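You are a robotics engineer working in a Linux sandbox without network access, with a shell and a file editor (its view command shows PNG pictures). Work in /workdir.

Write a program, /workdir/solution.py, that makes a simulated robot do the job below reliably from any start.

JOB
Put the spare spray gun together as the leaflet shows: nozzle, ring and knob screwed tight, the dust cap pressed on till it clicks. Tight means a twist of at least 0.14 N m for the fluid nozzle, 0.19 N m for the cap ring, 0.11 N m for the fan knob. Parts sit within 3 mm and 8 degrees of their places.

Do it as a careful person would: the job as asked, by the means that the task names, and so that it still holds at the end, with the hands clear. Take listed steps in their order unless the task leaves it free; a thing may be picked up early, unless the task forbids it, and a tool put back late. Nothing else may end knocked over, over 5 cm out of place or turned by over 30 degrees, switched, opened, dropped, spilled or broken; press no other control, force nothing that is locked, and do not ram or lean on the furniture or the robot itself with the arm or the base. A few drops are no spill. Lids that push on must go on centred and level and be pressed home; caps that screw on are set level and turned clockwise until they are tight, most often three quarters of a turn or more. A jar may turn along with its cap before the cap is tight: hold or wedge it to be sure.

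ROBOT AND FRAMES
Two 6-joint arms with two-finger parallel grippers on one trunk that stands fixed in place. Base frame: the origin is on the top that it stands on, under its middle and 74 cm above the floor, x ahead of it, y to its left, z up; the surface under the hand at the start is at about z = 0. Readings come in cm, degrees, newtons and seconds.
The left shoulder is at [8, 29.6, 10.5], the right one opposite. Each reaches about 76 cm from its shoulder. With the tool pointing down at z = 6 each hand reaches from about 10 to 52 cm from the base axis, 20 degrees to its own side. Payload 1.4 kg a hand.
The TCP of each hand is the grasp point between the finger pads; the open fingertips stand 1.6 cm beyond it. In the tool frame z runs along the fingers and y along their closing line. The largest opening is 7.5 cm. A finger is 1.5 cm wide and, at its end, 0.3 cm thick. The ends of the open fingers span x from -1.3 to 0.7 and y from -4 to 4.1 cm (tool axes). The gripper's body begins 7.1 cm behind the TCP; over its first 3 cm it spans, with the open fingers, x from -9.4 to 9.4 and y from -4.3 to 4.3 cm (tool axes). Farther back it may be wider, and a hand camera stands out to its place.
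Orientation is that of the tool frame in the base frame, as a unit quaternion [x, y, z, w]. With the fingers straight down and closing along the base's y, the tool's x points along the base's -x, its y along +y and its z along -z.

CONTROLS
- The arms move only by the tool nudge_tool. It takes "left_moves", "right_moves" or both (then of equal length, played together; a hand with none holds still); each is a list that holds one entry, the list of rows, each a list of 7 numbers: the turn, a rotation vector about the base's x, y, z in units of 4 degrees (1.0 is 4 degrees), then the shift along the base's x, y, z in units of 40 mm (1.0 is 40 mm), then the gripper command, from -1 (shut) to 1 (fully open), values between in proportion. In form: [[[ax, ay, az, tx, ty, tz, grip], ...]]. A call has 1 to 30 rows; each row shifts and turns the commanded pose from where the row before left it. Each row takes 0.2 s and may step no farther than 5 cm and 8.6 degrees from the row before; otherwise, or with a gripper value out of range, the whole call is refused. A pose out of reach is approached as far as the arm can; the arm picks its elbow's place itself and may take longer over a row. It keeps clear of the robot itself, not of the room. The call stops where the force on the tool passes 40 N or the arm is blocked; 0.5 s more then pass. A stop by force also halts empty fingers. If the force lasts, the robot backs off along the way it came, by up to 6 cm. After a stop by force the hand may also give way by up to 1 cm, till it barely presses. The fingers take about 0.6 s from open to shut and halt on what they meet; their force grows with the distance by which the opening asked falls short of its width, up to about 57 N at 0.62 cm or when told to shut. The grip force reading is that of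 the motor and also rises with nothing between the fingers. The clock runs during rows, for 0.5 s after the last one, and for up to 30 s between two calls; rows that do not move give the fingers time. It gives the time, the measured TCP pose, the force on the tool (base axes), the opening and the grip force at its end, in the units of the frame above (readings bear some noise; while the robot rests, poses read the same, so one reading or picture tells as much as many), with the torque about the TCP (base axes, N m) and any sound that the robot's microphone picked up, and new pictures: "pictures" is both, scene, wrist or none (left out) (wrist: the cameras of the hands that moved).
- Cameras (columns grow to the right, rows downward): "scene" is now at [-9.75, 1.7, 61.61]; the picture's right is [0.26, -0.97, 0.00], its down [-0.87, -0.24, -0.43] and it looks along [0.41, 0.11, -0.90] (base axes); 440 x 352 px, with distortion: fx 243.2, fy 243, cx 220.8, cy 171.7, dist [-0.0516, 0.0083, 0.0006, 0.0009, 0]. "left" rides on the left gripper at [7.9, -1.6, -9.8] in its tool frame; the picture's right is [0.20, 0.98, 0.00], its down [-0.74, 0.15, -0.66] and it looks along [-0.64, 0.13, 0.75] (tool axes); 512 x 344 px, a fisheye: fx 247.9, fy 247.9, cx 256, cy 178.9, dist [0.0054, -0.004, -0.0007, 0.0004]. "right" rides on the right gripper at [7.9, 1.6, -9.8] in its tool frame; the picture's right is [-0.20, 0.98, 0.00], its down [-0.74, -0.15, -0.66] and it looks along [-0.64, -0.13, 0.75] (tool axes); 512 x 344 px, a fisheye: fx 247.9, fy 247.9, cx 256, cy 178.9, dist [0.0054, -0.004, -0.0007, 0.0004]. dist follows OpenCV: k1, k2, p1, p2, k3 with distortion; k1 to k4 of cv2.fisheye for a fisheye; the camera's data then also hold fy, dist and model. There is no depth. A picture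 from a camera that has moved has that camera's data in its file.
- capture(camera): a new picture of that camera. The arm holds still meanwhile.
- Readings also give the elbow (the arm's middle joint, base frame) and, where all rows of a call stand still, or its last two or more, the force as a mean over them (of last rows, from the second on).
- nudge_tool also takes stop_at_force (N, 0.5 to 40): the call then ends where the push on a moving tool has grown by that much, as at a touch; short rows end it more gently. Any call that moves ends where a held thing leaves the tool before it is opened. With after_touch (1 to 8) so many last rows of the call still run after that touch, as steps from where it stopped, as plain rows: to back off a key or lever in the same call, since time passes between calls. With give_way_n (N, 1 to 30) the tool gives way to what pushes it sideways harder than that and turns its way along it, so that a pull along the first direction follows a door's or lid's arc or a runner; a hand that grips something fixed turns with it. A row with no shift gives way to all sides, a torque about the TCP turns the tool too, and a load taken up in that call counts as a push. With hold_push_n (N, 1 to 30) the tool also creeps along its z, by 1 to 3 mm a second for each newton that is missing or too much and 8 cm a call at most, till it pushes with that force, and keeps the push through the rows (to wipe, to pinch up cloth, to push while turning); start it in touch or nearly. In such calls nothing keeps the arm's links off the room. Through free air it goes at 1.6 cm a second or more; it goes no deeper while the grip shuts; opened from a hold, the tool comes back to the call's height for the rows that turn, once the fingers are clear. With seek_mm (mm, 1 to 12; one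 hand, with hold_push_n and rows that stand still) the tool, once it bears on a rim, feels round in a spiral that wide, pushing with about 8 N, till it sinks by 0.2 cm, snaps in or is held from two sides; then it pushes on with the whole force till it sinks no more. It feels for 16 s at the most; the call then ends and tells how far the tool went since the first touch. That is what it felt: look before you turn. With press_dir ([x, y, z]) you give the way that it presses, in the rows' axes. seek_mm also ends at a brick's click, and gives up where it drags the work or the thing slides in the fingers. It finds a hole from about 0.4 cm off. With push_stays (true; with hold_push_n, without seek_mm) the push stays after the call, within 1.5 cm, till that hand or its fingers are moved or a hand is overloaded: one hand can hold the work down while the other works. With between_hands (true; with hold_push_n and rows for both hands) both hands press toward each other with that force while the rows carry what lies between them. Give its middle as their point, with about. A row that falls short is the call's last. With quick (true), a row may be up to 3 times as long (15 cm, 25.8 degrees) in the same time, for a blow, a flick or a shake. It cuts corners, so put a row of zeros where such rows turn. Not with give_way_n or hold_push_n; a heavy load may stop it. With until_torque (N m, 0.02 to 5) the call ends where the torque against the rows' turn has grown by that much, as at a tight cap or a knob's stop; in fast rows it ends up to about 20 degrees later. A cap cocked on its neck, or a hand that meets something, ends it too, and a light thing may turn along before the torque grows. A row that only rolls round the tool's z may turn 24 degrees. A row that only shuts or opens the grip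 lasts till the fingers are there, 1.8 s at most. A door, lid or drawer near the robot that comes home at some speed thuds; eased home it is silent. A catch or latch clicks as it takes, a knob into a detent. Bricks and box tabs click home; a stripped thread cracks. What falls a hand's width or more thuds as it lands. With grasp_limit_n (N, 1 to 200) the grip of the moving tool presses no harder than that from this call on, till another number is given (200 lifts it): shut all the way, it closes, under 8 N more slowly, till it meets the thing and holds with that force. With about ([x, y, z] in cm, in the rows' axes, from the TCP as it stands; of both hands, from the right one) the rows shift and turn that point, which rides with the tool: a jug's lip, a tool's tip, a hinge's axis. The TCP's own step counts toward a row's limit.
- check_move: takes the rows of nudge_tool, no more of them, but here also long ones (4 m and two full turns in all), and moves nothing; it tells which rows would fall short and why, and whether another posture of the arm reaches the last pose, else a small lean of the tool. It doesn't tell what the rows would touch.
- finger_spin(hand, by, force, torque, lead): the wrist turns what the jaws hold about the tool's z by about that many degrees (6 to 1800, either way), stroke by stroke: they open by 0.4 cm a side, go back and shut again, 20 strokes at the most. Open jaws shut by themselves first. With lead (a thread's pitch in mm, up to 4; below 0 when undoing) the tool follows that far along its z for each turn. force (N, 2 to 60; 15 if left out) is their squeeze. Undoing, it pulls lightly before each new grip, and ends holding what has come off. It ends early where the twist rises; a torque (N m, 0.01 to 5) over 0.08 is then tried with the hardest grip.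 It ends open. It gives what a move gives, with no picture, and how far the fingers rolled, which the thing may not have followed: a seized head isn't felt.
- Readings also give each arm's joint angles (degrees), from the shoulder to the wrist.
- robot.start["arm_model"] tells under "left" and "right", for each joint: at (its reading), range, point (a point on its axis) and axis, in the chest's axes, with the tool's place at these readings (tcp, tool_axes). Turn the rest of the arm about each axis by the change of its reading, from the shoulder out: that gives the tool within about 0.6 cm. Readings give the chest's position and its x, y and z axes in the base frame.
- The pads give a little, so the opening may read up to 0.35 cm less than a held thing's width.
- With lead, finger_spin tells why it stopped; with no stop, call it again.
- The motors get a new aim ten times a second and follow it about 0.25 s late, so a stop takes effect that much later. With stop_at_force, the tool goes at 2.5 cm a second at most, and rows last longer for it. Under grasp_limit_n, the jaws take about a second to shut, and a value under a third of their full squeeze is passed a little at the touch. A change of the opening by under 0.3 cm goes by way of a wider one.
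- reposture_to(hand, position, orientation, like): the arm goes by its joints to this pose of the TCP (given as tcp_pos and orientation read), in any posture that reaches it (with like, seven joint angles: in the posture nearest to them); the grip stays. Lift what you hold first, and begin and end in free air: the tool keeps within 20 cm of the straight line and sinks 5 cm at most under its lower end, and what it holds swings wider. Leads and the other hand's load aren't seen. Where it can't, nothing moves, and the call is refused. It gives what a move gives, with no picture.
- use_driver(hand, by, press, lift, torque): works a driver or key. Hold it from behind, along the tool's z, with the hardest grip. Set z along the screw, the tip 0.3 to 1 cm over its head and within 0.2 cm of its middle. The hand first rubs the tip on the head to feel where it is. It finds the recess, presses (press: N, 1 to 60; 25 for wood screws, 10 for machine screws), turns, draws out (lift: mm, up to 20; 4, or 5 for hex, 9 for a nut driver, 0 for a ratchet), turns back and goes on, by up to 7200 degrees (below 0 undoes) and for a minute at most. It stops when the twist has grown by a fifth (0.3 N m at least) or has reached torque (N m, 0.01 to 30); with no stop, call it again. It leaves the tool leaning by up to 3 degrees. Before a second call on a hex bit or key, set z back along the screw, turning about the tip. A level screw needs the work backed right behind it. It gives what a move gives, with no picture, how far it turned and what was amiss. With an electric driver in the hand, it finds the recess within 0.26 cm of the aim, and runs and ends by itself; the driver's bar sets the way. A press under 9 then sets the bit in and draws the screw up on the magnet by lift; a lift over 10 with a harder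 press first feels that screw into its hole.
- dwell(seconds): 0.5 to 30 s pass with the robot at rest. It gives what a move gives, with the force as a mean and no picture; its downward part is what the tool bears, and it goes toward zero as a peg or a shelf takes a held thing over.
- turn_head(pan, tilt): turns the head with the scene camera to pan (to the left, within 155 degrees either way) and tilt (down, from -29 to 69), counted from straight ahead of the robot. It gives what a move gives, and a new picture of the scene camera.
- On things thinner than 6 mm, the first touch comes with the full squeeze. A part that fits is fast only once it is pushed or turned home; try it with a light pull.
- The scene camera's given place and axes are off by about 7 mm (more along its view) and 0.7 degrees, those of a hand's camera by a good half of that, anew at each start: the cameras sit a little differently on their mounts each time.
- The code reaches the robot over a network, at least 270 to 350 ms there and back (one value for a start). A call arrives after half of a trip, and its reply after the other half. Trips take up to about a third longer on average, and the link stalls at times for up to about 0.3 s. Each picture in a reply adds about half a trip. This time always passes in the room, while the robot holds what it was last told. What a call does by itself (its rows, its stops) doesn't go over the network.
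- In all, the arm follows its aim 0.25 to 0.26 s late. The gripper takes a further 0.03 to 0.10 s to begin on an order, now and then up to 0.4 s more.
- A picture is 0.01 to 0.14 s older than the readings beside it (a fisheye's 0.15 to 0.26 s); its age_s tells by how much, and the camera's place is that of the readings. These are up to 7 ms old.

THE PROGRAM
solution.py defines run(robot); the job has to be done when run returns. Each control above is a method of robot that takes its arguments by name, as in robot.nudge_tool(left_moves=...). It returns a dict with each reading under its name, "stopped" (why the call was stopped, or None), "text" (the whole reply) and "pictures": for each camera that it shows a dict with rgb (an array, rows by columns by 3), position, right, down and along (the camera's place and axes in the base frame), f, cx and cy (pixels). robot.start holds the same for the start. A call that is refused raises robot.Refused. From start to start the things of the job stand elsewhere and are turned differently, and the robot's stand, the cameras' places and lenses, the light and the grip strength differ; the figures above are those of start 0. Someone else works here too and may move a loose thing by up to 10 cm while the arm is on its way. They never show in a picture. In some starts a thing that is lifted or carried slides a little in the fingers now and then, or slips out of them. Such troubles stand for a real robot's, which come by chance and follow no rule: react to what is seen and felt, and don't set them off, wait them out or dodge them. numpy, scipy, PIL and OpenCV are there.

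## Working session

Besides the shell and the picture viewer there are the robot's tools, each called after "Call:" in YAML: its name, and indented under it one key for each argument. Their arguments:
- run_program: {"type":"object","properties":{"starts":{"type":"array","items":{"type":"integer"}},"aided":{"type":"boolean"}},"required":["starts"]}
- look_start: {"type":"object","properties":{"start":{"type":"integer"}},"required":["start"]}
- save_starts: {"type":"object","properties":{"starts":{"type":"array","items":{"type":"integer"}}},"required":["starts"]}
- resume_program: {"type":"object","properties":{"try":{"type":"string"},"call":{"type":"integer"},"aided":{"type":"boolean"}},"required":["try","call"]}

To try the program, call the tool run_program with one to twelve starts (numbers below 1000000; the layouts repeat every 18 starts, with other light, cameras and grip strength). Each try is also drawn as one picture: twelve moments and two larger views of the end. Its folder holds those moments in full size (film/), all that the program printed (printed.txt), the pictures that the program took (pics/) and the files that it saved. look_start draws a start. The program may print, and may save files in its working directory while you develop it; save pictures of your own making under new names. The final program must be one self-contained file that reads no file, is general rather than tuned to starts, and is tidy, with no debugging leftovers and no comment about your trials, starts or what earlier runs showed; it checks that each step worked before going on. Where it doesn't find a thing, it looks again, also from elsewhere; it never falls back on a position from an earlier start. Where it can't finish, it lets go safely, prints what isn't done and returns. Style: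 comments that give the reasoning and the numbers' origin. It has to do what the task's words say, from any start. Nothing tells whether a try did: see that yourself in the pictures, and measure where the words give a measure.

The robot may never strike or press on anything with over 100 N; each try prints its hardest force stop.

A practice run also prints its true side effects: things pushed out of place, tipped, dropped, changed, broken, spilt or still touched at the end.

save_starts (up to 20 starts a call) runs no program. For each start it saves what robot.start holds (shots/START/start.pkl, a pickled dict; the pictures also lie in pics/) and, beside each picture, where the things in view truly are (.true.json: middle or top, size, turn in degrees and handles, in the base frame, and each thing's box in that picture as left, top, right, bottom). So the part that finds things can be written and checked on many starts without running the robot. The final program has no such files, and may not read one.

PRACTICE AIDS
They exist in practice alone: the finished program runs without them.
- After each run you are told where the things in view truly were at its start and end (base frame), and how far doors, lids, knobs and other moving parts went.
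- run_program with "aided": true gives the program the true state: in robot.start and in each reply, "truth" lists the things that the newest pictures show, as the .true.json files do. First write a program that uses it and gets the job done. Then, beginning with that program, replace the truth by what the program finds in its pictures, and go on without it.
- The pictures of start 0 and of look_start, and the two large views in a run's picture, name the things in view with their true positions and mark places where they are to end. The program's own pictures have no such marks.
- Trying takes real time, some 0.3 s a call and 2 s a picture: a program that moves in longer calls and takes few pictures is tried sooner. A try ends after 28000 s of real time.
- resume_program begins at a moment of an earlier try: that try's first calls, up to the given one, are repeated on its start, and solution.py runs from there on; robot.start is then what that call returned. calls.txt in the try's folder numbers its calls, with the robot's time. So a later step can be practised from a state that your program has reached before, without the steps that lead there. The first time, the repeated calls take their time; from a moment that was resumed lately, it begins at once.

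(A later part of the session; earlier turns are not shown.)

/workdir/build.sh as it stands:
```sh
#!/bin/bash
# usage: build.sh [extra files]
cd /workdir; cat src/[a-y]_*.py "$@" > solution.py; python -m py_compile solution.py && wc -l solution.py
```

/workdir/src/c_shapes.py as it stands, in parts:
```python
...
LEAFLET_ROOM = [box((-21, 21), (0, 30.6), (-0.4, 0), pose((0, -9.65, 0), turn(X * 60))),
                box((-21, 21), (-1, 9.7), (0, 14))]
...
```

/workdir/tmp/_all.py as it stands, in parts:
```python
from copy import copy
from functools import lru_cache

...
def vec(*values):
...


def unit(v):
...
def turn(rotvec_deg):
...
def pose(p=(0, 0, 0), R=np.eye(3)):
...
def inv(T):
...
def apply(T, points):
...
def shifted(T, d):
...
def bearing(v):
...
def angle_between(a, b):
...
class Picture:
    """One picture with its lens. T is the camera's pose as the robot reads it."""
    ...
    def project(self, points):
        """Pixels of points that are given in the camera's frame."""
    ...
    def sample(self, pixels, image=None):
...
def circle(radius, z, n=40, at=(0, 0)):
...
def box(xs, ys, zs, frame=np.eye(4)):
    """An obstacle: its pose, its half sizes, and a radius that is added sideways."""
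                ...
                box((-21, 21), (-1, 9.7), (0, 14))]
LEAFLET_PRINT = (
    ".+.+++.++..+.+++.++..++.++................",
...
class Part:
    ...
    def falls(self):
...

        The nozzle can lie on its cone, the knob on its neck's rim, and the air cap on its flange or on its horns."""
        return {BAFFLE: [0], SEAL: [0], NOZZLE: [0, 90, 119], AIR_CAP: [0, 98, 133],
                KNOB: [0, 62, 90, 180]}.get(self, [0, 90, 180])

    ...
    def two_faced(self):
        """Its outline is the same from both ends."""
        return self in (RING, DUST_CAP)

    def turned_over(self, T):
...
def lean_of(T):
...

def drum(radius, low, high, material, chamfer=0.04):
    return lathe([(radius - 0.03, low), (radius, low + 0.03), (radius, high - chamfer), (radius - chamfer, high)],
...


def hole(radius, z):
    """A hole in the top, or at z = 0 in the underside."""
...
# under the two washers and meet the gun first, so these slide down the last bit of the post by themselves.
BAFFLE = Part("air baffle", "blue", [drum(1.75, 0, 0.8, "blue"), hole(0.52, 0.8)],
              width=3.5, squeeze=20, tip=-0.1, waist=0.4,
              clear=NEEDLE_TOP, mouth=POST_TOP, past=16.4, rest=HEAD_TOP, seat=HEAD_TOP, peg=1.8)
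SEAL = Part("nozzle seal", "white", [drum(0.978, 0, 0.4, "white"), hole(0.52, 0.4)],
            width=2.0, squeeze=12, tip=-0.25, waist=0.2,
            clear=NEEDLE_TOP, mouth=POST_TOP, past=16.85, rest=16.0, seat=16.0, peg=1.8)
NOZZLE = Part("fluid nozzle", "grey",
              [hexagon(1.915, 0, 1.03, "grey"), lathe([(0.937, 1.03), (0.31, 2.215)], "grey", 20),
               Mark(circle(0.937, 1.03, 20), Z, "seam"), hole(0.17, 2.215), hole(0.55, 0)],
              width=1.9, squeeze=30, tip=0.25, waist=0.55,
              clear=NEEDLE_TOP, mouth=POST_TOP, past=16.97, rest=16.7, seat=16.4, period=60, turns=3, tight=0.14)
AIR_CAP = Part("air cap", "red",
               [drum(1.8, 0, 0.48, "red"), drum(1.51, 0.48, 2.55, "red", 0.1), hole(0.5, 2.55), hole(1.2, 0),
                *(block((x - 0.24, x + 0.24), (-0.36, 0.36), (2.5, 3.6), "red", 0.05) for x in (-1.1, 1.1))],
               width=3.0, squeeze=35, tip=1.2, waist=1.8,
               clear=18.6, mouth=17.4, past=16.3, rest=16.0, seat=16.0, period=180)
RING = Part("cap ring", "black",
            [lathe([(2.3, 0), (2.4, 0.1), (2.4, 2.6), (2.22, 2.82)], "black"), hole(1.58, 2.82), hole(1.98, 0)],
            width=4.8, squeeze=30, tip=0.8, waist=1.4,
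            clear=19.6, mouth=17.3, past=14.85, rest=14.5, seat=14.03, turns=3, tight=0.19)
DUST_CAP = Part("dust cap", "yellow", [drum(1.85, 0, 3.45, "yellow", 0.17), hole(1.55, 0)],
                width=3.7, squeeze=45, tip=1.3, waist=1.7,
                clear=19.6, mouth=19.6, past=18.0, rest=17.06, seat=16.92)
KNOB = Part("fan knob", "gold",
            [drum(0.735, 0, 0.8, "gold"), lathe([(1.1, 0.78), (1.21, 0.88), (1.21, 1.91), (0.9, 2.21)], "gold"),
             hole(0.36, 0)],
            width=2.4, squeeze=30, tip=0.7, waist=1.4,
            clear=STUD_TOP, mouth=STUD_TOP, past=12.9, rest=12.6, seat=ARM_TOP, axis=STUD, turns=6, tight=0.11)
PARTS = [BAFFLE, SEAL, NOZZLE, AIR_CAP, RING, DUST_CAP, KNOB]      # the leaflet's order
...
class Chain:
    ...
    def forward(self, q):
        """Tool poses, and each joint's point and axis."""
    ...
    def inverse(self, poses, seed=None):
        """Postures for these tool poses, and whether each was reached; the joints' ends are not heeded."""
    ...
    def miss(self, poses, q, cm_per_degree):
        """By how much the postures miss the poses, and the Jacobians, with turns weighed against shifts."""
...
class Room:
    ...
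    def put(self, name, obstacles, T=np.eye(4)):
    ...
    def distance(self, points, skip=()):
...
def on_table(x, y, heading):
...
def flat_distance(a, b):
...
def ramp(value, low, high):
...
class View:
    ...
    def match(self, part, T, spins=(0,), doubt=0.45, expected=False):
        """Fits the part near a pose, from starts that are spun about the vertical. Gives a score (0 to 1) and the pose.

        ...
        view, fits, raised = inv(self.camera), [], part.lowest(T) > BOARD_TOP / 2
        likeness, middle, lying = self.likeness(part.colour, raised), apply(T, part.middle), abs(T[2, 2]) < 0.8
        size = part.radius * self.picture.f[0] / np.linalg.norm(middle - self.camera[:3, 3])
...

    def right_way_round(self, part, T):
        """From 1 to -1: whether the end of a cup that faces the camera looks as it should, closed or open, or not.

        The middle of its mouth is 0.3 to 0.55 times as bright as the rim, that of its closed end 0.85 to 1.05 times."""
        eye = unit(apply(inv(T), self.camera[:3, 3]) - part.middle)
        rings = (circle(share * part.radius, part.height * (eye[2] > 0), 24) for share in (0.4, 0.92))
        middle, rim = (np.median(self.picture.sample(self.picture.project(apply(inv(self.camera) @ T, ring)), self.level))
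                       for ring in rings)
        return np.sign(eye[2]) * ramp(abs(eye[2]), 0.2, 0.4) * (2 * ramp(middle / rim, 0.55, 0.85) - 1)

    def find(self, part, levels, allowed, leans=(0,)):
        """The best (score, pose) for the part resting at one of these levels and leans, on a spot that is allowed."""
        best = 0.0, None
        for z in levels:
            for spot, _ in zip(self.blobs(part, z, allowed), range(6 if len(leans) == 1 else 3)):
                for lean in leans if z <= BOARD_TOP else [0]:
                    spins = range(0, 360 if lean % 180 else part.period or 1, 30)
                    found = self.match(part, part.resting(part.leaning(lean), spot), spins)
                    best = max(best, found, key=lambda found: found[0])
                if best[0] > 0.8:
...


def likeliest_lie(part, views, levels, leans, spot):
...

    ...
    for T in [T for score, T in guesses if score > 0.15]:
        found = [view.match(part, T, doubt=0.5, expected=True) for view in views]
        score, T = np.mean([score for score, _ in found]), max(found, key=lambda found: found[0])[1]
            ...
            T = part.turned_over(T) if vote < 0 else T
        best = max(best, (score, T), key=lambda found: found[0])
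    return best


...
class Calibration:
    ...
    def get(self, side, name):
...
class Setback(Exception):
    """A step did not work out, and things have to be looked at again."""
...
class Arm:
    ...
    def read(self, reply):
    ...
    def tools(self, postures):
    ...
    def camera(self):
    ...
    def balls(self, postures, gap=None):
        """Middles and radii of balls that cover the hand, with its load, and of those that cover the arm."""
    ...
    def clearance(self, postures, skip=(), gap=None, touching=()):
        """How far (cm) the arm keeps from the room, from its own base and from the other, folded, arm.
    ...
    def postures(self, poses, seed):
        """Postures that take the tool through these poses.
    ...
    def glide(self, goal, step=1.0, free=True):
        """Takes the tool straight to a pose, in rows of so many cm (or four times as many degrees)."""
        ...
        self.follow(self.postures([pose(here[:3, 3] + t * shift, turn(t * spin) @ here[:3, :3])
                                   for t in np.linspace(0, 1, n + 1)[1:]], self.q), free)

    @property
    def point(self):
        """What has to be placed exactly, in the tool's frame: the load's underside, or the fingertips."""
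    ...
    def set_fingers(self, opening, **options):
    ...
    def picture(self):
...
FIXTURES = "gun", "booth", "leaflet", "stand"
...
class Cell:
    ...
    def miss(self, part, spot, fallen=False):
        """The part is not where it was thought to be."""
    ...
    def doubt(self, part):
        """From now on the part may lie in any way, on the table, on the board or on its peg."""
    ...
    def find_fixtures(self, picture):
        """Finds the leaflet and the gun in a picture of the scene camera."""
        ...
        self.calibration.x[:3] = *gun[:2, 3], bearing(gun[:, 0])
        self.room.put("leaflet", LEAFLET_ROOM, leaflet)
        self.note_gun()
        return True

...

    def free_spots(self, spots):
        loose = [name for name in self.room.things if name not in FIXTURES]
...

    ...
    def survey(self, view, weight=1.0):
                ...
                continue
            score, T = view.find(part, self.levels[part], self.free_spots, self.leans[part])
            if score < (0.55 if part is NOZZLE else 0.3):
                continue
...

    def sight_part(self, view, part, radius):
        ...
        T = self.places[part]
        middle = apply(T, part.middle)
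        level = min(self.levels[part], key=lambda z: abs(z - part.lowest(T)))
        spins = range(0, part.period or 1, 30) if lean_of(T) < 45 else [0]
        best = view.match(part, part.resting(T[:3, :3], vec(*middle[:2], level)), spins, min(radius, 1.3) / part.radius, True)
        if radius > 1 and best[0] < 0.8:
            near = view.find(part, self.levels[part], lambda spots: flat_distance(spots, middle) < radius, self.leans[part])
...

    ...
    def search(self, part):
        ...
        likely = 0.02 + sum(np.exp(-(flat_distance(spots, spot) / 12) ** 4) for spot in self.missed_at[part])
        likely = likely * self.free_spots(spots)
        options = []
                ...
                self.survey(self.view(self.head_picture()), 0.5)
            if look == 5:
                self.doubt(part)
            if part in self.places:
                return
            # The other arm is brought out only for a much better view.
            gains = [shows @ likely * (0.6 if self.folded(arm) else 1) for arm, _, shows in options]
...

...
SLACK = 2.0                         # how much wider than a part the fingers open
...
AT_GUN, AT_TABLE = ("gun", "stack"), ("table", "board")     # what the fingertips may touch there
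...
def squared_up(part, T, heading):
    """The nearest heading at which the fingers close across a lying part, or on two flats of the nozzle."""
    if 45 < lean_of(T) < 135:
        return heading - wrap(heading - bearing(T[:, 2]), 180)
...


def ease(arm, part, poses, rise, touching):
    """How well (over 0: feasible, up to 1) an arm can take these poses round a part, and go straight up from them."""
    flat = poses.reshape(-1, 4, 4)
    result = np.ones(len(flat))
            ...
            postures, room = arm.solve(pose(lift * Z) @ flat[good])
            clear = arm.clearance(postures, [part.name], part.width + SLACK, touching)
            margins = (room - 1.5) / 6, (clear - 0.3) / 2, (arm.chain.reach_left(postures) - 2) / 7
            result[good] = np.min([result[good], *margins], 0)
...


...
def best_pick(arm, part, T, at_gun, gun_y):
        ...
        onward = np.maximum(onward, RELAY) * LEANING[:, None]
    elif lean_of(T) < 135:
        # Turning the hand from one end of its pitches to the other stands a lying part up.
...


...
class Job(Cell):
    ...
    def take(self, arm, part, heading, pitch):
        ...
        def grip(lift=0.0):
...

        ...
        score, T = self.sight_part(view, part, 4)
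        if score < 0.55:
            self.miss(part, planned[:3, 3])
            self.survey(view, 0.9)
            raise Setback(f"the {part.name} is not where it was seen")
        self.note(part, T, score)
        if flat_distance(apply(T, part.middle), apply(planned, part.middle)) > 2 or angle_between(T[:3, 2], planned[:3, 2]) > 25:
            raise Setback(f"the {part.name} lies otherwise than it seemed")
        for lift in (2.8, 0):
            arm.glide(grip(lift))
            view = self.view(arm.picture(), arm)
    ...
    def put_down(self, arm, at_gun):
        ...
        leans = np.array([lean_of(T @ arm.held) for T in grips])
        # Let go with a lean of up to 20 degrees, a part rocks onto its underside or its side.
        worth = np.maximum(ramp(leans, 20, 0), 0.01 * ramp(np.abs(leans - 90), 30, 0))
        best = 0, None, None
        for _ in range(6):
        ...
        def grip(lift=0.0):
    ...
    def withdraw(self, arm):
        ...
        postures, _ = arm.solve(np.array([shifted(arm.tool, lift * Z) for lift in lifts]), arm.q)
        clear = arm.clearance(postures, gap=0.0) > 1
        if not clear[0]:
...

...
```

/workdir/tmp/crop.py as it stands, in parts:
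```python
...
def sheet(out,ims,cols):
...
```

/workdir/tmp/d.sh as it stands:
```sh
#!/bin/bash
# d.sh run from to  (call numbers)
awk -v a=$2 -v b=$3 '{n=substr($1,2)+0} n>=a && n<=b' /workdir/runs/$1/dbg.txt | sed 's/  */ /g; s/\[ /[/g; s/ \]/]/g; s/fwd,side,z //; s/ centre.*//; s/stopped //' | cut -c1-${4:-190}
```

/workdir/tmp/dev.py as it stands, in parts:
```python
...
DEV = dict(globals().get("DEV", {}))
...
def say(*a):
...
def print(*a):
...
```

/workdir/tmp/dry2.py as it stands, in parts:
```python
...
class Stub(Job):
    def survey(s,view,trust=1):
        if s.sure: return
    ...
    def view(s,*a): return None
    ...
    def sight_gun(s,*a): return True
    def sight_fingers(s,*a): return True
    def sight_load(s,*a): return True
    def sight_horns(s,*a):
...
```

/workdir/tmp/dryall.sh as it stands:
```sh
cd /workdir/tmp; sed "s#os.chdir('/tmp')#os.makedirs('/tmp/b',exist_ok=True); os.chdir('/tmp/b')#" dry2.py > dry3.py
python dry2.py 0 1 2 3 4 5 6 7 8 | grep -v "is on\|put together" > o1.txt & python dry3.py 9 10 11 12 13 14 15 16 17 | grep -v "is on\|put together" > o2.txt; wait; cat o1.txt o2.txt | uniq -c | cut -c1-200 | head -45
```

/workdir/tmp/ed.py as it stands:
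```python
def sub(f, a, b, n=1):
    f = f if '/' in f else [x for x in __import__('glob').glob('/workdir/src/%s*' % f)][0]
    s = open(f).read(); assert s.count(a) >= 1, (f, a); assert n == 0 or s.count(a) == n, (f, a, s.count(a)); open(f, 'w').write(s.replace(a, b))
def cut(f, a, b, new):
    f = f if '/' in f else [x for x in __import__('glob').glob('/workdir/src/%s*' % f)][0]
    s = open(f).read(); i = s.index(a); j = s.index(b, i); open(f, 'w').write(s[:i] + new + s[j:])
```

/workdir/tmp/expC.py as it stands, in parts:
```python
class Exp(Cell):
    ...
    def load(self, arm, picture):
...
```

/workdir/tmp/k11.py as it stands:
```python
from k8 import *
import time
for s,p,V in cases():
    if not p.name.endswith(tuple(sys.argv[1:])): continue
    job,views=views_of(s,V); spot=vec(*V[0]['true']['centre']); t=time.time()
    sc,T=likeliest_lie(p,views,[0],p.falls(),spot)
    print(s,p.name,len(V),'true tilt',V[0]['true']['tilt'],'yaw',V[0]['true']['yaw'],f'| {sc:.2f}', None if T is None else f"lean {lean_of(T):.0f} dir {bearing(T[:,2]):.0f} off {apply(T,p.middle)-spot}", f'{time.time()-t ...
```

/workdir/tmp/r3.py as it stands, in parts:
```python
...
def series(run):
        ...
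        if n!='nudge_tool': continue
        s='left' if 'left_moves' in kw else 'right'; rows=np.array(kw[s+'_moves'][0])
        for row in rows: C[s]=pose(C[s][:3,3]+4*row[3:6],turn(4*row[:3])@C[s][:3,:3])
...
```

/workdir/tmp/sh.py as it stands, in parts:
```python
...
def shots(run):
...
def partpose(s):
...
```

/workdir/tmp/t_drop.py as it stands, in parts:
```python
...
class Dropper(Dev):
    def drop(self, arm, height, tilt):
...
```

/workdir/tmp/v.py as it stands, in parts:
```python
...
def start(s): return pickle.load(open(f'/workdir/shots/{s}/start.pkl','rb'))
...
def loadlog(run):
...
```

View /workdir/tmp/a.png

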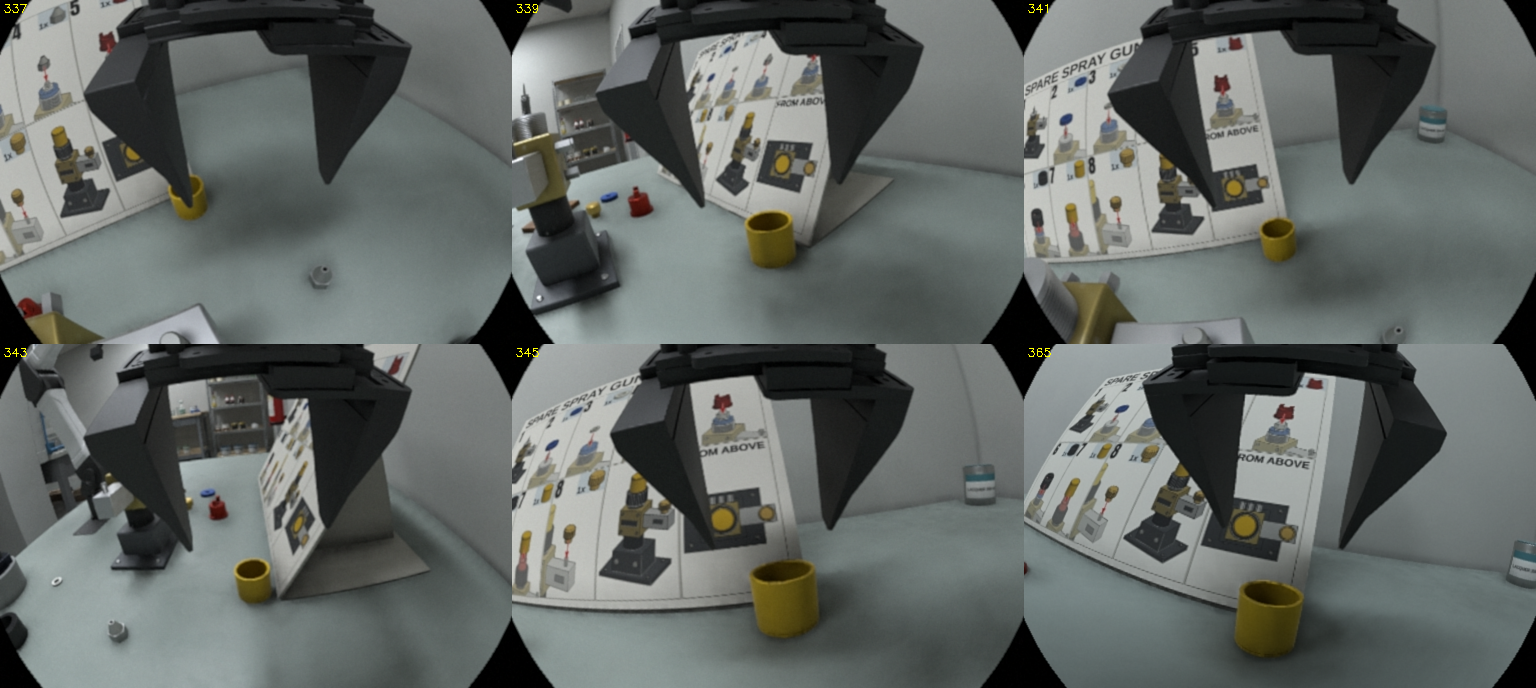

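```bash
cd /workdir/tmp; ./d.sh 021_start3 168 212 170 | grep -v "plan air cap 0\.[0-9][0-9]* "| head -30; python j4.py 021_start3 194 207 60; cat > k12.py <<'E'
from sh import *
L=loadlog('021_start3'); r=type('R',(),dict(start=L['start'])); job=Job(r)
print(job.find_fixtures(Picture(L['start']['pictures']['scene'])), job.leaflet[:3,3], bearing(job.leaflet[:,0]))
tiles=[]
for c in range(186,208):
    r=L['calls'][c-1][2]
    for k,v in r['pictures'].items(): tiles.append(draw(Picture(v),[],.75,(0,0,*Picture(v).size.astype(int)),str(c)))
sheet('a.png',tiles,4)
E
python k12.py; cat ../src/e_kin.py | sed -n 68,101p
```

```text
[168 384s] DROPPED air cap 6 55 121 [19.94 10.06 6.14]
[168 384s] PRINT the air cap slipped out of the fingers
[170 387s] search air cap
[176 406s] found [7.5 12.86 1.57] foot 1.79 lean 97 yaw 152 0.85 TRUE [6.9, 12.4, 1.6] foot -1.2 yaw -29.0 tilt 98
[176 406s] examine air cap
[183 428s] lies [7.23 13.19 1.63] foot 1.85 lean 97 yaw 151 0.75 TRUE [6.9, 12.4, 1.6] foot -1.2 yaw -29.0 tilt 98
[183 428s] plan air cap 2.7e-06 left heading -125 pitch 5 [7.23 13.19 1.63] foot 1.85 lean 97 yaw 151
[186 445s] gun True [-2.18 -0.16 1.73 -2.67 4.21 0.23]
[190 454s] gun True [-0.15 -0.04 0.25 -0.12 0.04 0.11]
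[194 465s] calibrated left gun [29.79 -13.93 46.4] {' ring': ([25.0, -31.0], 0.9), 't cap': ([38.0, -30.0], 0.9), ' knob': ([41.0, -24.0], 0.89), 'affle': ([44.0, -36.0],
[194 465s] plan air cap 3.3e-06 left heading -125 pitch 5 [7.23 13.19 1.63] foot 1.85 lean 97 yaw 151
[194 465s] take air cap
[196 473s] look 0.93 [6.15 12.19 1.41] foot 1.64 lean 97 yaw 152 TRUE [6.9, 12.4, 1.6] foot -1.2 yaw -29.0 tilt 98
[198 476s] look 0.77 [6.22 12.26 1.54] foot 1.76 lean 97 yaw 152 TRUE [6.9, 12.4, 1.6] foot -1.2 yaw -29.0 tilt 98
[200 478s] look 0.42 [6.23 12.34 1.58] foot 1.82 lean 97 yaw 152 TRUE [6.9, 12.4, 1.6] foot -1.2 yaw -29.0 tilt 98
[202 482s] shut 3.39 35 F [-1. -1.2 1.]
[205 486s] load True change [-0.02 0. 0.04 0.22 0.4 0.27] 3.39 TRUE [7.1, 12.6, 6.4] foot 3.6 yaw -29.0 tilt 98
[205 486s] put down air cap
[205 486s] plan air cap 9.3e-06 left heading -57 pitch 20 [20. 8. 1.8] foot 1.80 lean 90 yaw -147
[205 486s] plan air cap 9.1e-06 left heading -37 pitch 25 [32. 36. 1.8] foot 1.80 lean 90 yaw -127
[205 486s] plan air cap 8.4e-06 left heading 32 pitch 10 [20. 28. 1.8] foot 1.80 lean 90 yaw -58
[205 486s] plan air cap 7.8e-06 left heading -51 pitch 5 [12. 12. 1.8] foot 1.80 lean 90 yaw -141
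[211 509s] at [36. 28. 1.8] foot 1.80 lean 90 yaw -84
[211 509s] examine air cap
195 l 24 d [-21.2  21.6 -14.8] p [6.09, 11.85, 8.49] q [ 92.2 -20.3 129.3  61.8  84.5 -32.4] left joints allow a turn about the tool's z of: [90.0, -170.
197 l 5 d [-1.3 -0.9 -3.2] p [4.9, 11.01, 5.37] q [ 95.6 -16.4 133.9  53.6  85.  -29.9] left joints allow a turn about the tool's z of: [90.0, -160.
199 l 4 d [ 0.  -0.  -2.6] p [4.86, 10.89, 2.73] q [ 95.2 -13.6 138.2  46.9  84.7 -29.3] left joints allow a turn about the tool's z of: [0.0, -20.0]
201 l 2 d [ 0.1 -0.1  0.3] p [4.87, 10.89, 2.81] q [ 95.2 -14.1 138.3  46.9  84.7 -29.3] left joints allow a turn about the tool's z of: [0.0, -30.0]
202 l 2 d [0. 0. 0.] p [4.86, 10.91, 2.88] q [ 95.2 -14.7 138.6  46.8  84.5 -29.7] left joints allow a turn about the tool's z of: [90.0, -160.
203 l 4 d [ 0.1 -0.2  1.7] p [5.02, 10.94, 4.11] q [ 94.7 -16.  136.6  49.9  84.5 -30.2] left joints allow a turn about the tool's z of: [90.0, -160.
204 l 4 d [0.2 0.2 3.5] p [5.22, 11.16, 7.75] q [ 94.3 -18.5 129.8  59.2  84.4 -30.7] left joints allow a turn about the tool's z of: [90.0, -170.
206 l 30 d [35.8 15.6 10.4] p [40.59, 26.47, 18.45] q [ -1.   -4.6 100.4  50.   78.4  10.5] left joints allow a turn about the tool's z of: [130.0, -110
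207 l 8 d [ -3.4  -0.1 -12.3] p [37.38, 26.41, 6.51] q [ 4.  16.6 98.7 60.8 87.9 10.3] left joints allow a turn about the tool's z of: [130.0, -110
True [51.25  0.    0.  ] -40.5

    def miss(self, poses, q, cm_per_degree):
        """By how much the postures miss the poses, and the Jacobians, with turns weighed against shifts."""
        T, J = self.jacobian(q)
        turns = Rotation.from_matrix(poses[:, :3, :3] @ T[:, :3, :3].transpose(0, 2, 1)).as_rotvec(degrees=True)
        weight = np.repeat([1, cm_per_degree], 3)
        return np.hstack([poses[:, :3, 3] - T[:, :3, 3], turns]) * weight, J * weight[:, None]

    def posture(self, joints, T):
        """The joints' readings (in steps of 0.1 degrees), refined by the finer reading of the tool's pose."""
        q = np.array(joints, float)[self.JOINTS]
        (model,), (J,) = self.jacobian(q)
        error = np.r_[T[:3, 3] - model[:3, 3], rotvec(T[:3, :3] @ model[:3, :3].T)]
        weighted = J.T / vec(0.006, 0.006, 0.006, 0.035, 0.035, 0.035) ** 2
        return q + np.linalg.solve(weighted @ J + np.eye(6) / 0.03 ** 2, weighted @ error)

    def reach_left(self, q):
        """How much farther (cm) the wrist could get from the shoulder."""
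        shoulder, elbow, wrist = np.moveaxis(self.forward(q)[1][:, 1:4], 1, 0)
        return sum(sign * np.linalg.norm(v, axis=1) for sign, v in ((1, elbow - shoulder), (1, wrist - elbow), (-1, wrist - shoulder)))

    def links(self, q):
        """The base, upper arm, forearm and wrist as rods: (one end, other end, radius)."""
        _, p, axes = self.forward(q)
        foot = np.broadcast_to(self.base, p[:, 0].shape)
        return [(foot, p[:, 1], 5.0), (p[:, 1], p[:, 2], 4.6), (p[:, 2], p[:, 3], 5.0),
                (p[:, 4] - 4 * axes[:, 4] * np.sign(((p[:, 4] - p[:, 5]) * axes[:, 4]).sum(1))[:, None], p[:, 4], 4.0)]


def rod_distance(points, a, b):
    """Distance of points (postures x points x 3) from rods (postures x 3)."""
    d, ab = points - a[:, None], (b - a)[:, None]
    t = np.clip((d * ab).sum(-1) / (ab * ab).sum(-1), 0, 1)
    return np.linalg.norm(d - t[..., None] * ab, axis=-1)
```

View /workdir/tmp/a.png

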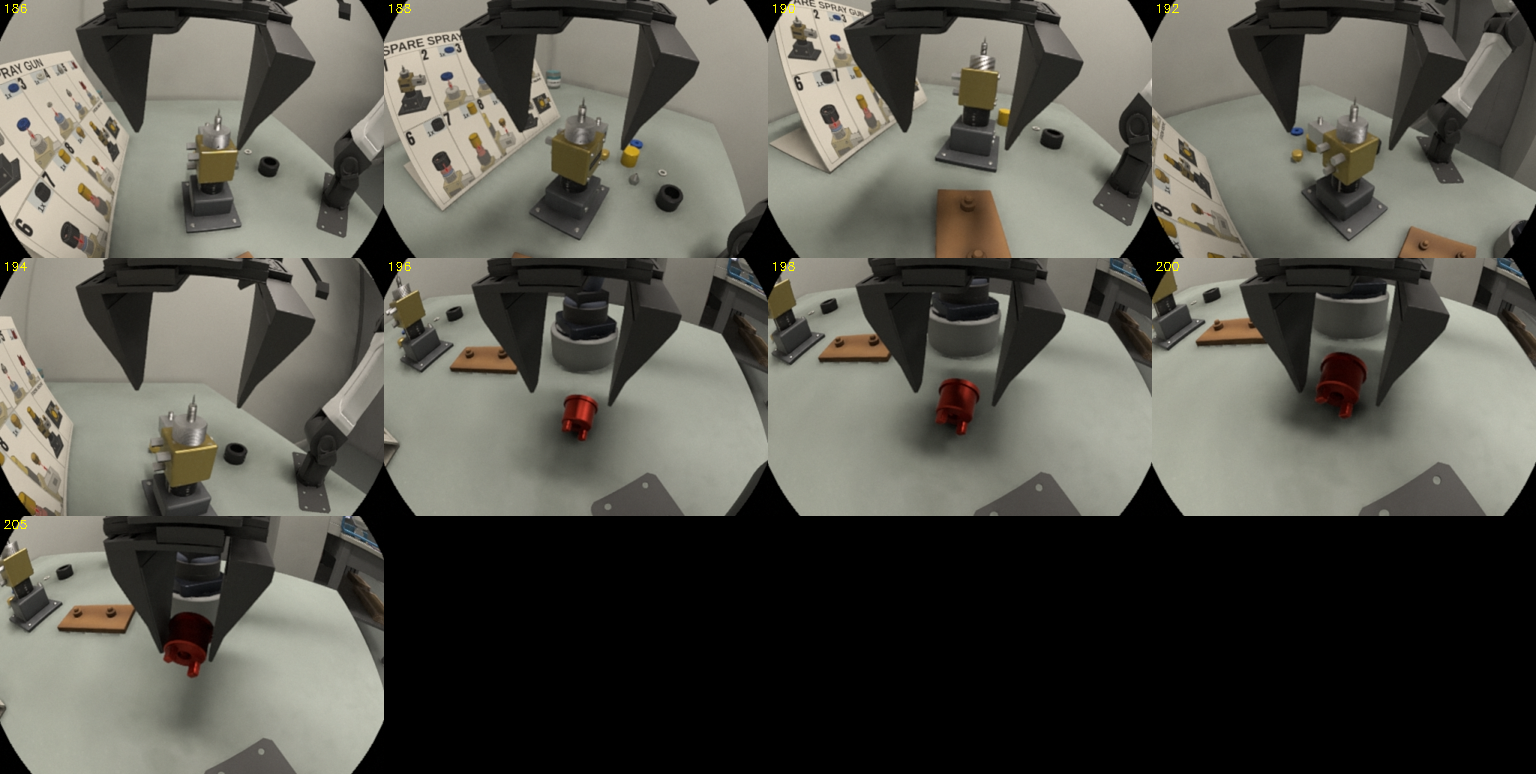

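```bash
cd /workdir/tmp; cat > k12.py <<'E'
from sh import *
L=loadlog('021_start3'); r=type('R',(),dict(start=L['start'])); job=Job(r)
job.find_fixtures(Picture(L['start']['pictures']['scene']))
arm=job.arms[0]; arm.read(L['calls'][203][2]); q=arm.q; T=arm.chain.forward(q)[0][0]; Q=[]
for row in np.array(L['calls'][205][1]['left_moves'][0]):
    T=pose(T[:3,3]+row[3:6]*4,turn(row[:3]*4)@T[:3,:3]); q=arm.chain.inverse(T,q)[0][0]; Q.append(q)
Q=np.array(Q); skip=[n for n in job.room.things if n!='leaflet']+['table']
for name,Tl in (('est',job.leaflet),('true',on_table(51.6,1.2,-41))):
    job.room.put('leaflet',LEAFLET_ROOM,Tl)
    (h,hr),(a,ar)=arm.balls(Q,3.4)
    dh=job.room.distance(h,skip)-hr; da=job.room.distance(a,skip)-ar
    print(name,dh.min(1).round(1)); print('   ball',dh.argmin(1)[dh.min(1).argmin()],len(hr),'arm',da.min().round(1))
print(arm.tools(Q)[:,:3,3].round(0).tolist())
err=[]
for s in range(0,54):
    try: st=start(s)
    except: continue
    job=Job(type('R',(),dict(start=st)))
    if not job.find_fixtures(Picture(st['pictures']['scene'])): print(s,'none'); continue
    t=[t for t in json.load(open(f'/workdir/shots/{s}/pics/000_scene.true.json'))['things'] if t['name']=='leaflet'][0]
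    err.append(np.r_[s%18,job.leaflet[:2,3]-t['centre'][:2],bearing(job.leaflet[:,0])-t['yaw'],job.calibration.x[:3]])
err=np.array(err); print(err[:,1:4].mean(0),err[:,1:4].std(0),np.abs(err[:,1:4]).max(0))
for k in range(18):
    m=err[:,0]==k; err[m,1:]-=err[m,1:].mean(0)
print(err[:,1:].std(0)*1.22,(err[:,1:3]-err[:,4:6]).std(0)*1.22)
E
python k12.py; grep -n "def hand_balls" -B2 -A16 ../src/c_shapes.py
```

```text
est [22.3 21.7 21.1 20.5 20.  19.5 19.  18.5 18.1 17.7 17.5 17.3 17.2 17.1 15.2 13.6 11.9 10.3  8.7  7.1  5.6  4.4  3.5  2.5  1.6  1.3  2.8  4.3  4.6  4.8]
   ball 21 51 arm 10.0
true [22.7 22.1 21.5 21.  20.4 19.9 19.4 19.  18.6 18.2 17.9 17.7 17.6 17.6 15.7 14.1 12.4 10.8  9.1  7.4  5.8  4.4  3.4  2.4  1.4  0.6  1.4  3.1  3.9  4. ]
   ball 21 51 arm 9.5
[[6.0, 11.0, 9.0], [7.0, 11.0, 10.0], [8.0, 10.0, 11.0], [9.0, 10.0, 13.0], [10.0, 10.0, 14.0], [11.0, 10.0, 15.0], [12.0, 11.0, 16.0], [13.0, 11.0, 17.0], [14.0, 12.0, 19.0], [15.0, 12.0, 20.0], [16.0, 13.0, 21.0], [16.0, 14.0, 22.0], [17.0, 14.0, 23.0], [17.0, 14.0, 24.0], [19.0, 14.0, 23.0], [20.0, 14.0, 23.0], [22.0, 14.0, 23.0], [24.0, 14.0, 23.0], [26.0, 15.0, 22.0], [27.0, 15.0, 22.0], [29.0, 16.0, 22.0], [31.0, 17.0, 21.0], [32.0, 18.0, 21.0], [34.0, 19.0, 21.0], [36.0, 20.0, 20.0], [37.0, 22.0, 20.0], [38.0, 23.0, 19.0], [40.0, 25.0, 19.0], [41.0, 26.0, 18.0], [41.0, 27.0, 18.0]]
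[ 0.34 -0.16 -0.64] [0.72 0.65 1.13] [1.65 1.65 4.5 ]
[0.69 0.64 1.06 0.52 0.61 0.41] [0.71 0.19]
29-
30-
31:def hand_balls(gap, camera):
32-    """Balls (x, y, z, radius) that cover the blades, tips first, the slides, the motor and the camera on its rod."""
33-    blade = [(0.2, 0.1, 1.3, 0.3), (-0.5, 0.1, 1.2, 0.3), (0.2, 0.2, 0, 0.45), (-1.3, 0.2, 0, 0.45),
34-             (0.1, 0.4, -1.5, 0.6), (-2.3, 0.3, -1.5, 0.6), (0, 0.8, -3, 0.8), (-3.3, 0.6, -3, 0.8),
35-             (-0.2, 1.2, -5, 1.2), (-2.6, 1.2, -5, 1.2), (-5, 1, -5, 1.2),
36-             (-0.4, 1.2, -7, 1.4), (-3, 1.2, -7, 1.4), (-5.8, 1.2, -7, 1.4), (-8.6, 0.8, -7, 1.3)]
37-    balls = [(x, side * (gap / 2 + y), z, r) for x, y, z, r in blade for side in (1, -1)]
38-    balls += [(x, y, -8.6, 1.9) for x in (-8, -5.5, -3, -0.6) for y in (-2.7, 0, 2.7)]
39-    balls += [(-4.4, 0, z, 3.3) for z in (-12, -15, -18)] + [(-8.4, 0, -11, 1.8)]
40-    balls += [(x, camera[1], -11.5, 0.9) for x in (1, 3, 5, 7)]
41-    return np.array(balls + [(*(camera + (1.0, 0, -1.1)), 2.3)])
42-
43-
44-# ---------------------------------------------------------------- the gun and the leaflet
45-
46-# The gun's frame: z up its axis from the table, x away from the labels, the FAN arm along -y.
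47-# All sizes were measured by fitting these shapes to hand-camera pictures from many sides.
```

```bash
cd /workdir/tmp; cat > k12.py <<'E'
from sh import *
rows=[]
for run in [f'021_start{s}' for s in (0,3,7,8,11,14)]+[f'016_start{s}' for s in (0,1,2,4,5,6,9,10,12,13)]:
    out=[]
    for x in shots(run):
        if x['part']=='air baffle' and x['what']=='table':
            T=partpose(x); pic=x['pic']; g=pic.rgb.mean(-1)
            A=np.array([np.abs(np.fft.rfft(v:=pic.sample(pic.project(apply(T,circle(r,0.8,90))),g)))*2/v.sum() for r in np.arange(1.0,1.65,0.05)])
            i,k=np.unravel_index(A[:,6:20].argmax(),A[:,6:20].shape)
            out.append(f"{np.linalg.norm(T[:3,3]):.0f}cm r{1+i*.05:.2f} k{k+6} {A[i,k+6]:.3f}")
    print(run,' | '.join(out))
E
python k12.py
```

```text
021_start0 18cm r1.30 k10 0.170 | 16cm r1.30 k10 0.175 | 14cm r1.30 k10 0.116 | 18cm r1.60 k6 0.012 | 16cm r1.55 k8 0.010 | 14cm r1.60 k7 0.012
021_start3 18cm r1.35 k10 0.230 | 16cm r1.35 k10 0.229 | 14cm r1.35 k10 0.154 | 17cm r1.30 k10 0.203 | 16cm r1.35 k10 0.168 | 14cm r1.30 k10 0.124
021_start7 17cm r1.30 k10 0.228 | 15cm r1.30 k10 0.195 | 14cm r1.30 k10 0.153 | 17cm r1.60 k7 0.009 | 15cm r1.40 k8 0.013 | 14cm r1.60 k6 0.162
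021_start8 18cm r1.30 k10 0.228 | 16cm r1.35 k10 0.225 | 15cm r1.30 k10 0.162 | 19cm r1.25 k10 0.007 | 16cm r1.55 k8 0.013 | 15cm r1.60 k10 0.016
021_start11 17cm r1.30 k10 0.247 | 15cm r1.30 k10 0.207 | 14cm r1.30 k10 0.166 | 18cm r1.35 k8 0.012 | 16cm r1.60 k9 0.016 | 14cm r1.60 k6 0.035
021_start14 17cm r1.35 k10 0.199 | 16cm r1.35 k10 0.208 | 14cm r1.35 k10 0.157 | 17cm r1.60 k10 0.010 | 15cm r1.55 k13 0.010 | 14cm r1.60 k6 0.018
016_start0 18cm r1.30 k10 0.174 | 16cm r1.30 k10 0.176 | 14cm r1.35 k10 0.117
016_start1 17cm r1.30 k10 0.239 | 15cm r1.30 k10 0.207 | 13cm r1.30 k10 0.122
016_start2 17cm r1.30 k10 0.201 | 16cm r1.30 k10 0.177 | 14cm r1.30 k10 0.128
016_start4 17cm r1.35 k10 0.235 | 16cm r1.30 k10 0.174 | 14cm r1.30 k10 0.128
016_start5 18cm r1.35 k10 0.133 | 16cm r1.35 k10 0.149 | 14cm r1.35 k10 0.116
016_start6 17cm r1.30 k10 0.202 | 16cm r1.35 k10 0.179 | 14cm r1.30 k10 0.117
016_start9 17cm r1.30 k10 0.137 | 16cm r1.30 k10 0.124 | 14cm r1.30 k10 0.086
016_start10 18cm r1.30 k10 0.134 | 16cm r1.30 k10 0.117 | 14cm r1.30 k10 0.066
016_start12 16cm r1.30 k10 0.194 | 15cm r1.30 k10 0.182 | 13cm r1.30 k10 0.120
016_start13 18cm r1.30 k10 0.205 | 16cm r1.30 k10 0.206 | 14cm r1.30 k10 0.148
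```

```bash
cd /workdir; cat > tmp/e1.py <<'E'
import sys; sys.path.insert(0,'/workdir/tmp')
from ed import *
# halo
sub('c_', '''LEAFLET_PRINT = (''', '''# It is light, and placed by the head's camera only, to about 2 cm; so the arms give it a wider berth where they can.
LEAFLET_BERTH = [box((-23, 23), (0, 32.6), (-2.4, 1.5), pose((0, -9.65, 0), turn(X * 60))),
                 box((-23, 23), (-1, 11.7), (0, 16))]
LEAFLET_PRINT = (''')
sub('i_', '''        self.room.put("leaflet", LEAFLET_ROOM, leaflet)
''', '''        self.room.put("leaflet", LEAFLET_ROOM, leaflet)
        self.room.put("berth", LEAFLET_BERTH, leaflet)
''')
cut('j_', 'def ease(', '    flat = poses', '''def room_round(arm, part, postures, touching):
    """The clearance (cm) of a hand that is open round a part."""
    return arm.clearance(postures, [part.name, "berth"], part.width + SLACK, touching)


def ease(arm, part, poses, rise, touching):
    """How well (over 0: feasible, up to 1) an arm can take these poses round a part, and go straight up from them."""
''')
sub('j_', '''            clear = arm.clearance(postures, [part.name], part.width + SLACK, touching)
''', '''            clear = room_round(arm, part, postures, touching)
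''')
sub('k_', 'clear = arm.clearance(postures, gap=0.0) > 1', 'clear = arm.clearance(postures, ["berth"], 0.0) > 1')
# take
sub('k_', '''        if score < 0.55:
            self.miss(part, planned[:3, 3])
''', '''        shift = flat_distance(apply(T, part.middle), apply(planned, part.middle)) if score else np.inf
        # Right where it was expected a weaker sight will do: it may stand before the leaflet, which is masked out.
        if score < (0.3 if shift < 1 and part is not NOZZLE else 0.55):
            self.miss(part, planned[:3, 3])
''')
sub('k_', '''        if flat_distance(apply(T, part.middle), apply(planned, part.middle)) > 2 or angle_between(T[:3, 2], planned[:3, 2]) > 25:
            raise Setback(f"the {part.name} lies otherwise than it seemed")
        for lift in (2.8, 0):
''', '''        if shift > 2 or angle_between(T[:3, 2], planned[:3, 2]) > 25:
            raise Setback(f"the {part.name} lies otherwise than it seemed")
        for lift in (2.8, 0):
            if room_round(arm, part, arm.postures([grip(4), grip(2), grip()], arm.q), AT_TABLE).min() < -0.2:
                raise Setback(f"there is less room round the {part.name} than it seemed")
''')
cut('i_', '        if radius > 1 and best[0] < 0.8:', '    def sight_load(', '''        if radius > 1 and best[0] < (0.5 if lying else 0.8):
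            near = view.find(part, self.levels[part], lambda spots: flat_distance(spots, middle) < radius, self.leans[part])
            best = max(best, near, key=lambda found: found[0])
        score, seen = best
        if score and lying and flat_distance(apply(seen, part.middle), middle) < 1.5:
            # The hand faces a lying part end on, which tells least about its direction.
            seen = shifted(T, apply(seen, part.middle) - middle)
        if score and part.two_faced and seen[:3, 2] @ T[:3, 2] < -0.5:
            seen = part.turned_over(seen)
        return score, seen

''')
sub('i_', '''        middle = apply(T, part.middle)
        level =''', '''        middle, lying = apply(T, part.middle), lies(T)
        level =''')
sub('i_', 'spins = range(0, part.period or 1, 30) if lean_of(T) < 45 else [0]', 'spins = [0] if lying else range(0, part.period or 1, 30)')
sub('d_', '''def drum(''', '''def lies(T):
    return 45 < lean_of(T) < 140


def drum(''')
sub('g_', 'apply(T, part.middle), abs(T[2, 2]) < 0.8', 'apply(T, part.middle), lies(T)')
sub('j_', 'if 45 < lean_of(T) < 135:', 'if lies(T):')
sub('j_', 'elif lean_of(T) < 135:', 'elif lies(T):')
# glide
sub('h_', '''                                   for t in np.linspace(0, 1, n + 1)[1:]], self.q), free)
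''', '''                                   for t in np.linspace(0, 1, n + 1)[1:]], self.q), free)
        if free and np.linalg.norm((goal - self.tool)[:3, 3]) > 1.5:
            raise Setback(f"something holds the {self.side} hand back")
''')
# survey
sub('i_', '''            score, T = view.find(part, self.levels[part], self.free_spots, self.leans[part])
''', '''            score, T = view.find(part, self.levels[part], partial(self.spots_for, part), self.leans[part])
''')
sub('a_', 'from functools import lru_cache', 'from functools import lru_cache, partial')
cut('i_', '    def free_spots(', '    def sight_fingers(', '''    def spots_for(self, part, spots):
        """Which spots are taken neither by a fixture nor by another part that was seen well."""
        taken = [other.name for other in self.places if other is not part and self.sure[other] > 0.7]
        skip = [name for name in self.room.things if name not in (*FIXTURES, *taken)]
        return self.room.distance(spots * (1, 1, 0), ["table", *skip]) > 0.5

''')
sub('i_', 'likely * self.free_spots(spots)', 'likely * self.spots_for(part, spots)')
# baffle
sub('d_', '''return {BAFFLE: [0], SEAL: [0], NOZZLE: [0, 90, 119], AIR_CAP: [0, 98, 133],
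                KNOB: [0, 62, 90, 180]}.get(self, [0, 90, 180])''', '''return {SEAL: [0], NOZZLE: [0, 90, 119], AIR_CAP: [0, 98, 133], KNOB: [0, 62, 90, 180]}.get(self, [0, 90, 180])''')
sub('d_', 'return self in (RING, DUST_CAP)', 'return self in (BAFFLE, RING, DUST_CAP)')
sub('d_', '[drum(1.75, 0, 0.8, "blue"), hole(0.52, 0.8)]', '[drum(1.75, 0, 0.8, "blue"), hole(0.52, 0.8), hole(0.52, 0)]')
cut('g_', '    def right_way_round(', '    def find(self', '''    def right_way_round(self, part, T):
        """From 1 to -1: whether the end of the baffle or the dust cap that faces the camera looks as it should.

        The ten holes in the baffle's top make the brightness swing by 0.12 or more; its underside stays under 0.02.
        The dust cap's middle is 0.85 to 1.05 times as bright as its rim at the top, and 0.3 to 0.55 at the mouth."""
        eye = unit(apply(inv(T), self.camera[:3, 3]) - part.middle)

        def levels(radius):
            ring = circle(radius, part.height * (eye[2] > 0), 90)
            return self.picture.sample(self.picture.project(apply(inv(self.camera) @ T, ring)), self.level)

        if part is BAFFLE:
            waves = np.abs(np.fft.rfft(levels(1.32)))
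            top = ramp(2 * waves[10] / waves[0], 0.02, 0.07)
        else:
            top = ramp(np.median(levels(0.75)) / np.median(levels(1.7)), 0.55, 0.85)
        return np.sign(eye[2]) * ramp(abs(eye[2]), 0.2, 0.4) * (2 * top - 1)

''')
cut('g_', '        found = [view.match(part, T, doubt=0.5', '        best = max(best, (score, T)', '''        found = [(view, *view.match(part, T, doubt=0.5, expected=True)) for view in views]
        found = [(view, score, seen) for view, score, seen in found if score > 0.1]
        if not found:
            continue
        # Of the fits, the one counts whose axis agrees best with the others'.
        axis = sum(score * seen[:3, 2] for _, score, seen in found)
        T = max(found, key=lambda fit: fit[2][:3, 2] @ axis + 0.005 * fit[1])[2]
        if part in (BAFFLE, DUST_CAP) and sum(score * view.right_way_round(part, seen) for view, score, seen in found) < 0:
            T = part.turned_over(T)
        score = sum(score for _, score, _ in found) / len(views)
''')
sub('k_', '''        # Let go with a lean of up to 20 degrees, a part rocks onto its underside or its side.
        worth = np.maximum(ramp(leans, 20, 0), 0.01 * ramp(np.abs(leans - 90), 30, 0))
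''', '''        # Let go with some lean, a part rocks onto its underside or its side; a flat one stays on its side less easily.
        worth = np.maximum(ramp(leans, 20, 0), 0.01 * ramp(leans, 60, 90) * ramp(leans, 90 + min(30, 14 * part.height), 90))
''')
E
python tmp/e1.py; sed -i 's/def survey(s,view,trust=1)/def survey(s,view,weight=1)/' tmp/dry2.py; cd tmp; (python k11.py nozzle "air cap" > o1.txt &  python k11.py knob ring "dust cap" > o2.txt; wait); sort -k2,3 -s o1.txt o2.txt | awk '{print $1,$3,$7,$9,$11,$13,$15}' | paste - - - | column -t; bash dryall.sh
```

```text
      1 0 calls 373 time 869 cpu 24 relays 1 limits 0 [] 
      1 1 calls 346 time 840 cpu 19 relays 0 limits 0 [] 
      1 2 calls 347 time 850 cpu 19 relays 0 limits 0 [] 
      1 3 calls 378 time 856 cpu 17 relays 0 limits 0 [] 
      1 4 calls 344 time 830 cpu 18 relays 0 limits 0 [] 
      1 5 calls 370 time 860 cpu 16 relays 0 limits 0 [] 
      1 6 calls 370 time 857 cpu 16 relays 0 limits 0 [] 
      1 7 calls 341 time 829 cpu 18 relays 0 limits 0 [] 
      1 8 calls 344 time 830 cpu 19 relays 0 limits 0 [] 
      1 9 calls 341 time 824 cpu 18 relays 0 limits 0 [] 
      1 10 calls 390 time 888 cpu 18 relays 0 limits 0 [] 
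      1 11 calls 312 time 780 cpu 16 relays 0 limits 0 [] 
      1 12 calls 345 time 837 cpu 17 relays 0 limits 0 [] 
      1 13 calls 323 time 798 cpu 16 relays 0 limits 0 [] 
      1 14 calls 350 time 878 cpu 18 relays 0 limits 0 [] 
      1 15 calls 344 time 837 cpu 18 relays 0 limits 0 [] 
      1 16 calls 347 time 834 cpu 18 relays 0 limits 0 [] 
      1 the air cap's horns stay askew
      1 17 calls 429 time 931 cpu 18 relays 0 limits 0 [] bash: column: command not found
```

```bash
cd /workdir; sort -k2,3 -s tmp/o1.txt tmp/o2.txt | head -0; cat > tmp/e1.py <<'E'
import sys; sys.path.insert(0,'/workdir/tmp')
from ed import *
sub('i_', '''            if look == 5:
                self.doubt(part)
''', '''            if look == 5:
                # It may have fallen over, or have been taken for another part.
                self.doubt(part)
                self.sure = dict.fromkeys(self.sure, 0.5)
''')
E
python tmp/e1.py; cd tmp;  (python k11.py nozzle "air cap" > o1.txt &  python k11.py knob ring "dust cap" > o2.txt; wait); sort -k2,3 -s o1.txt o2.txt | awk '{printf "%s %s t%s %s l%s d%s; ", $1,$3,$7,$11,$13,$15} NR%5==0{print ""}'; cd ..; cat > tmp/t_full.py <<'E'

class Trial(Dropper):
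    def take(self, arm, part, heading, pitch):
        super().take(arm, part, heading, pitch)
        if part in self.victims:
            self.victims.remove(part)
            if part.peg or self.rng.random() < .3:
                arm.glide(shifted(arm.tool, vec(*self.rng.uniform(-.5, .5, 2), 0)))
                arm.set_fingers(part.width + 1.5); arm.set_fingers(0); say("DROPPED low", part.name)
            else: self.drop(arm, self.rng.choice([6, 8]), 55)
            raise Setback("TEST DROP")
    def work(self):
        self.rng = np.random.default_rng(int(abs(self.robot.start["left_tcp_pos"][0] * 1000)) + DEV.get("seed", 0))
        self.victims = [PARTS[i] for i in self.rng.choice(7, 3, False, np.array([2.5, .7, 2, 1.5, 1, 1, 1.5]) / 10.2)]
        super().work()
E
./build.sh tmp/dev.py tmp/t_drop.py tmp/t_full.py
```

```text
3 cap t0 1.00 l0 d13; 4 cap t98 0.77 l97 d-77; 6 cap t0 0.00 l0.0s d; 9 cap t0 0.66 l0 d32; 11 cap t133 0.91 l134 d-83; 
14 cap t0 0.99 l0 d47; 15 cap t98 0.43 l98 d-158; 0 ring t0 0.99 l0 d57; 2 ring t180 0.95 l180 d-169; 3 ring t0 0.88 l1 d83; 
4 ring t180 0.97 l180 d-134; 6 ring t0 0.91 l0 d19; 8 ring t180 0.86 l179 d-44; 9 ring t0 1.00 l0 d-29; 11 ring t0 1.00 l0 d77; 
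15 ring t0 1.00 l0 d76; 0 cap t180 0.84 l180 d139; 3 cap t180 0.47 l180 d-36; 4 cap t180 0.80 l179 d-80; 6 cap t180 0.98 l179 d-148; 
8 cap t180 0.97 l179 d-109; 9 cap t0 0.98 l0 d-9; 11 cap t180 0.93 l179 d24; 14 cap t90 0.93 l90 d41; 15 cap t0 0.99 l0 d163; 
0 knob t90 0.88 l90 d-115; 2 knob t0 0.64 l0 d-27; 3 knob t180 0.00 l0.0s d; 4 knob t62 0.87 l62 d-95; 6 knob t180 0.48 l180 d-38; 
8 knob t180 0.49 l180 d-57; 9 knob t90 0.94 l90 d168; 14 knob t90 0.87 l90 d114; 15 knob t90 0.89 l90 d-83; 0 nozzle t119 0.80 l119 d-47; 
2 nozzle t90 0.78 l90 d11; 3 nozzle t90 0.78 l90 d2; 4 nozzle t59 0.00 l4.5s d; 9 nozzle t118 0.79 l119 d-135; 11 nozzle t90 0.45 l90 d155; 
14 nozzle t0 0.84 l0 d-30; 15 nozzle t119 0.84 l119 d97; 2486 solution.py
```

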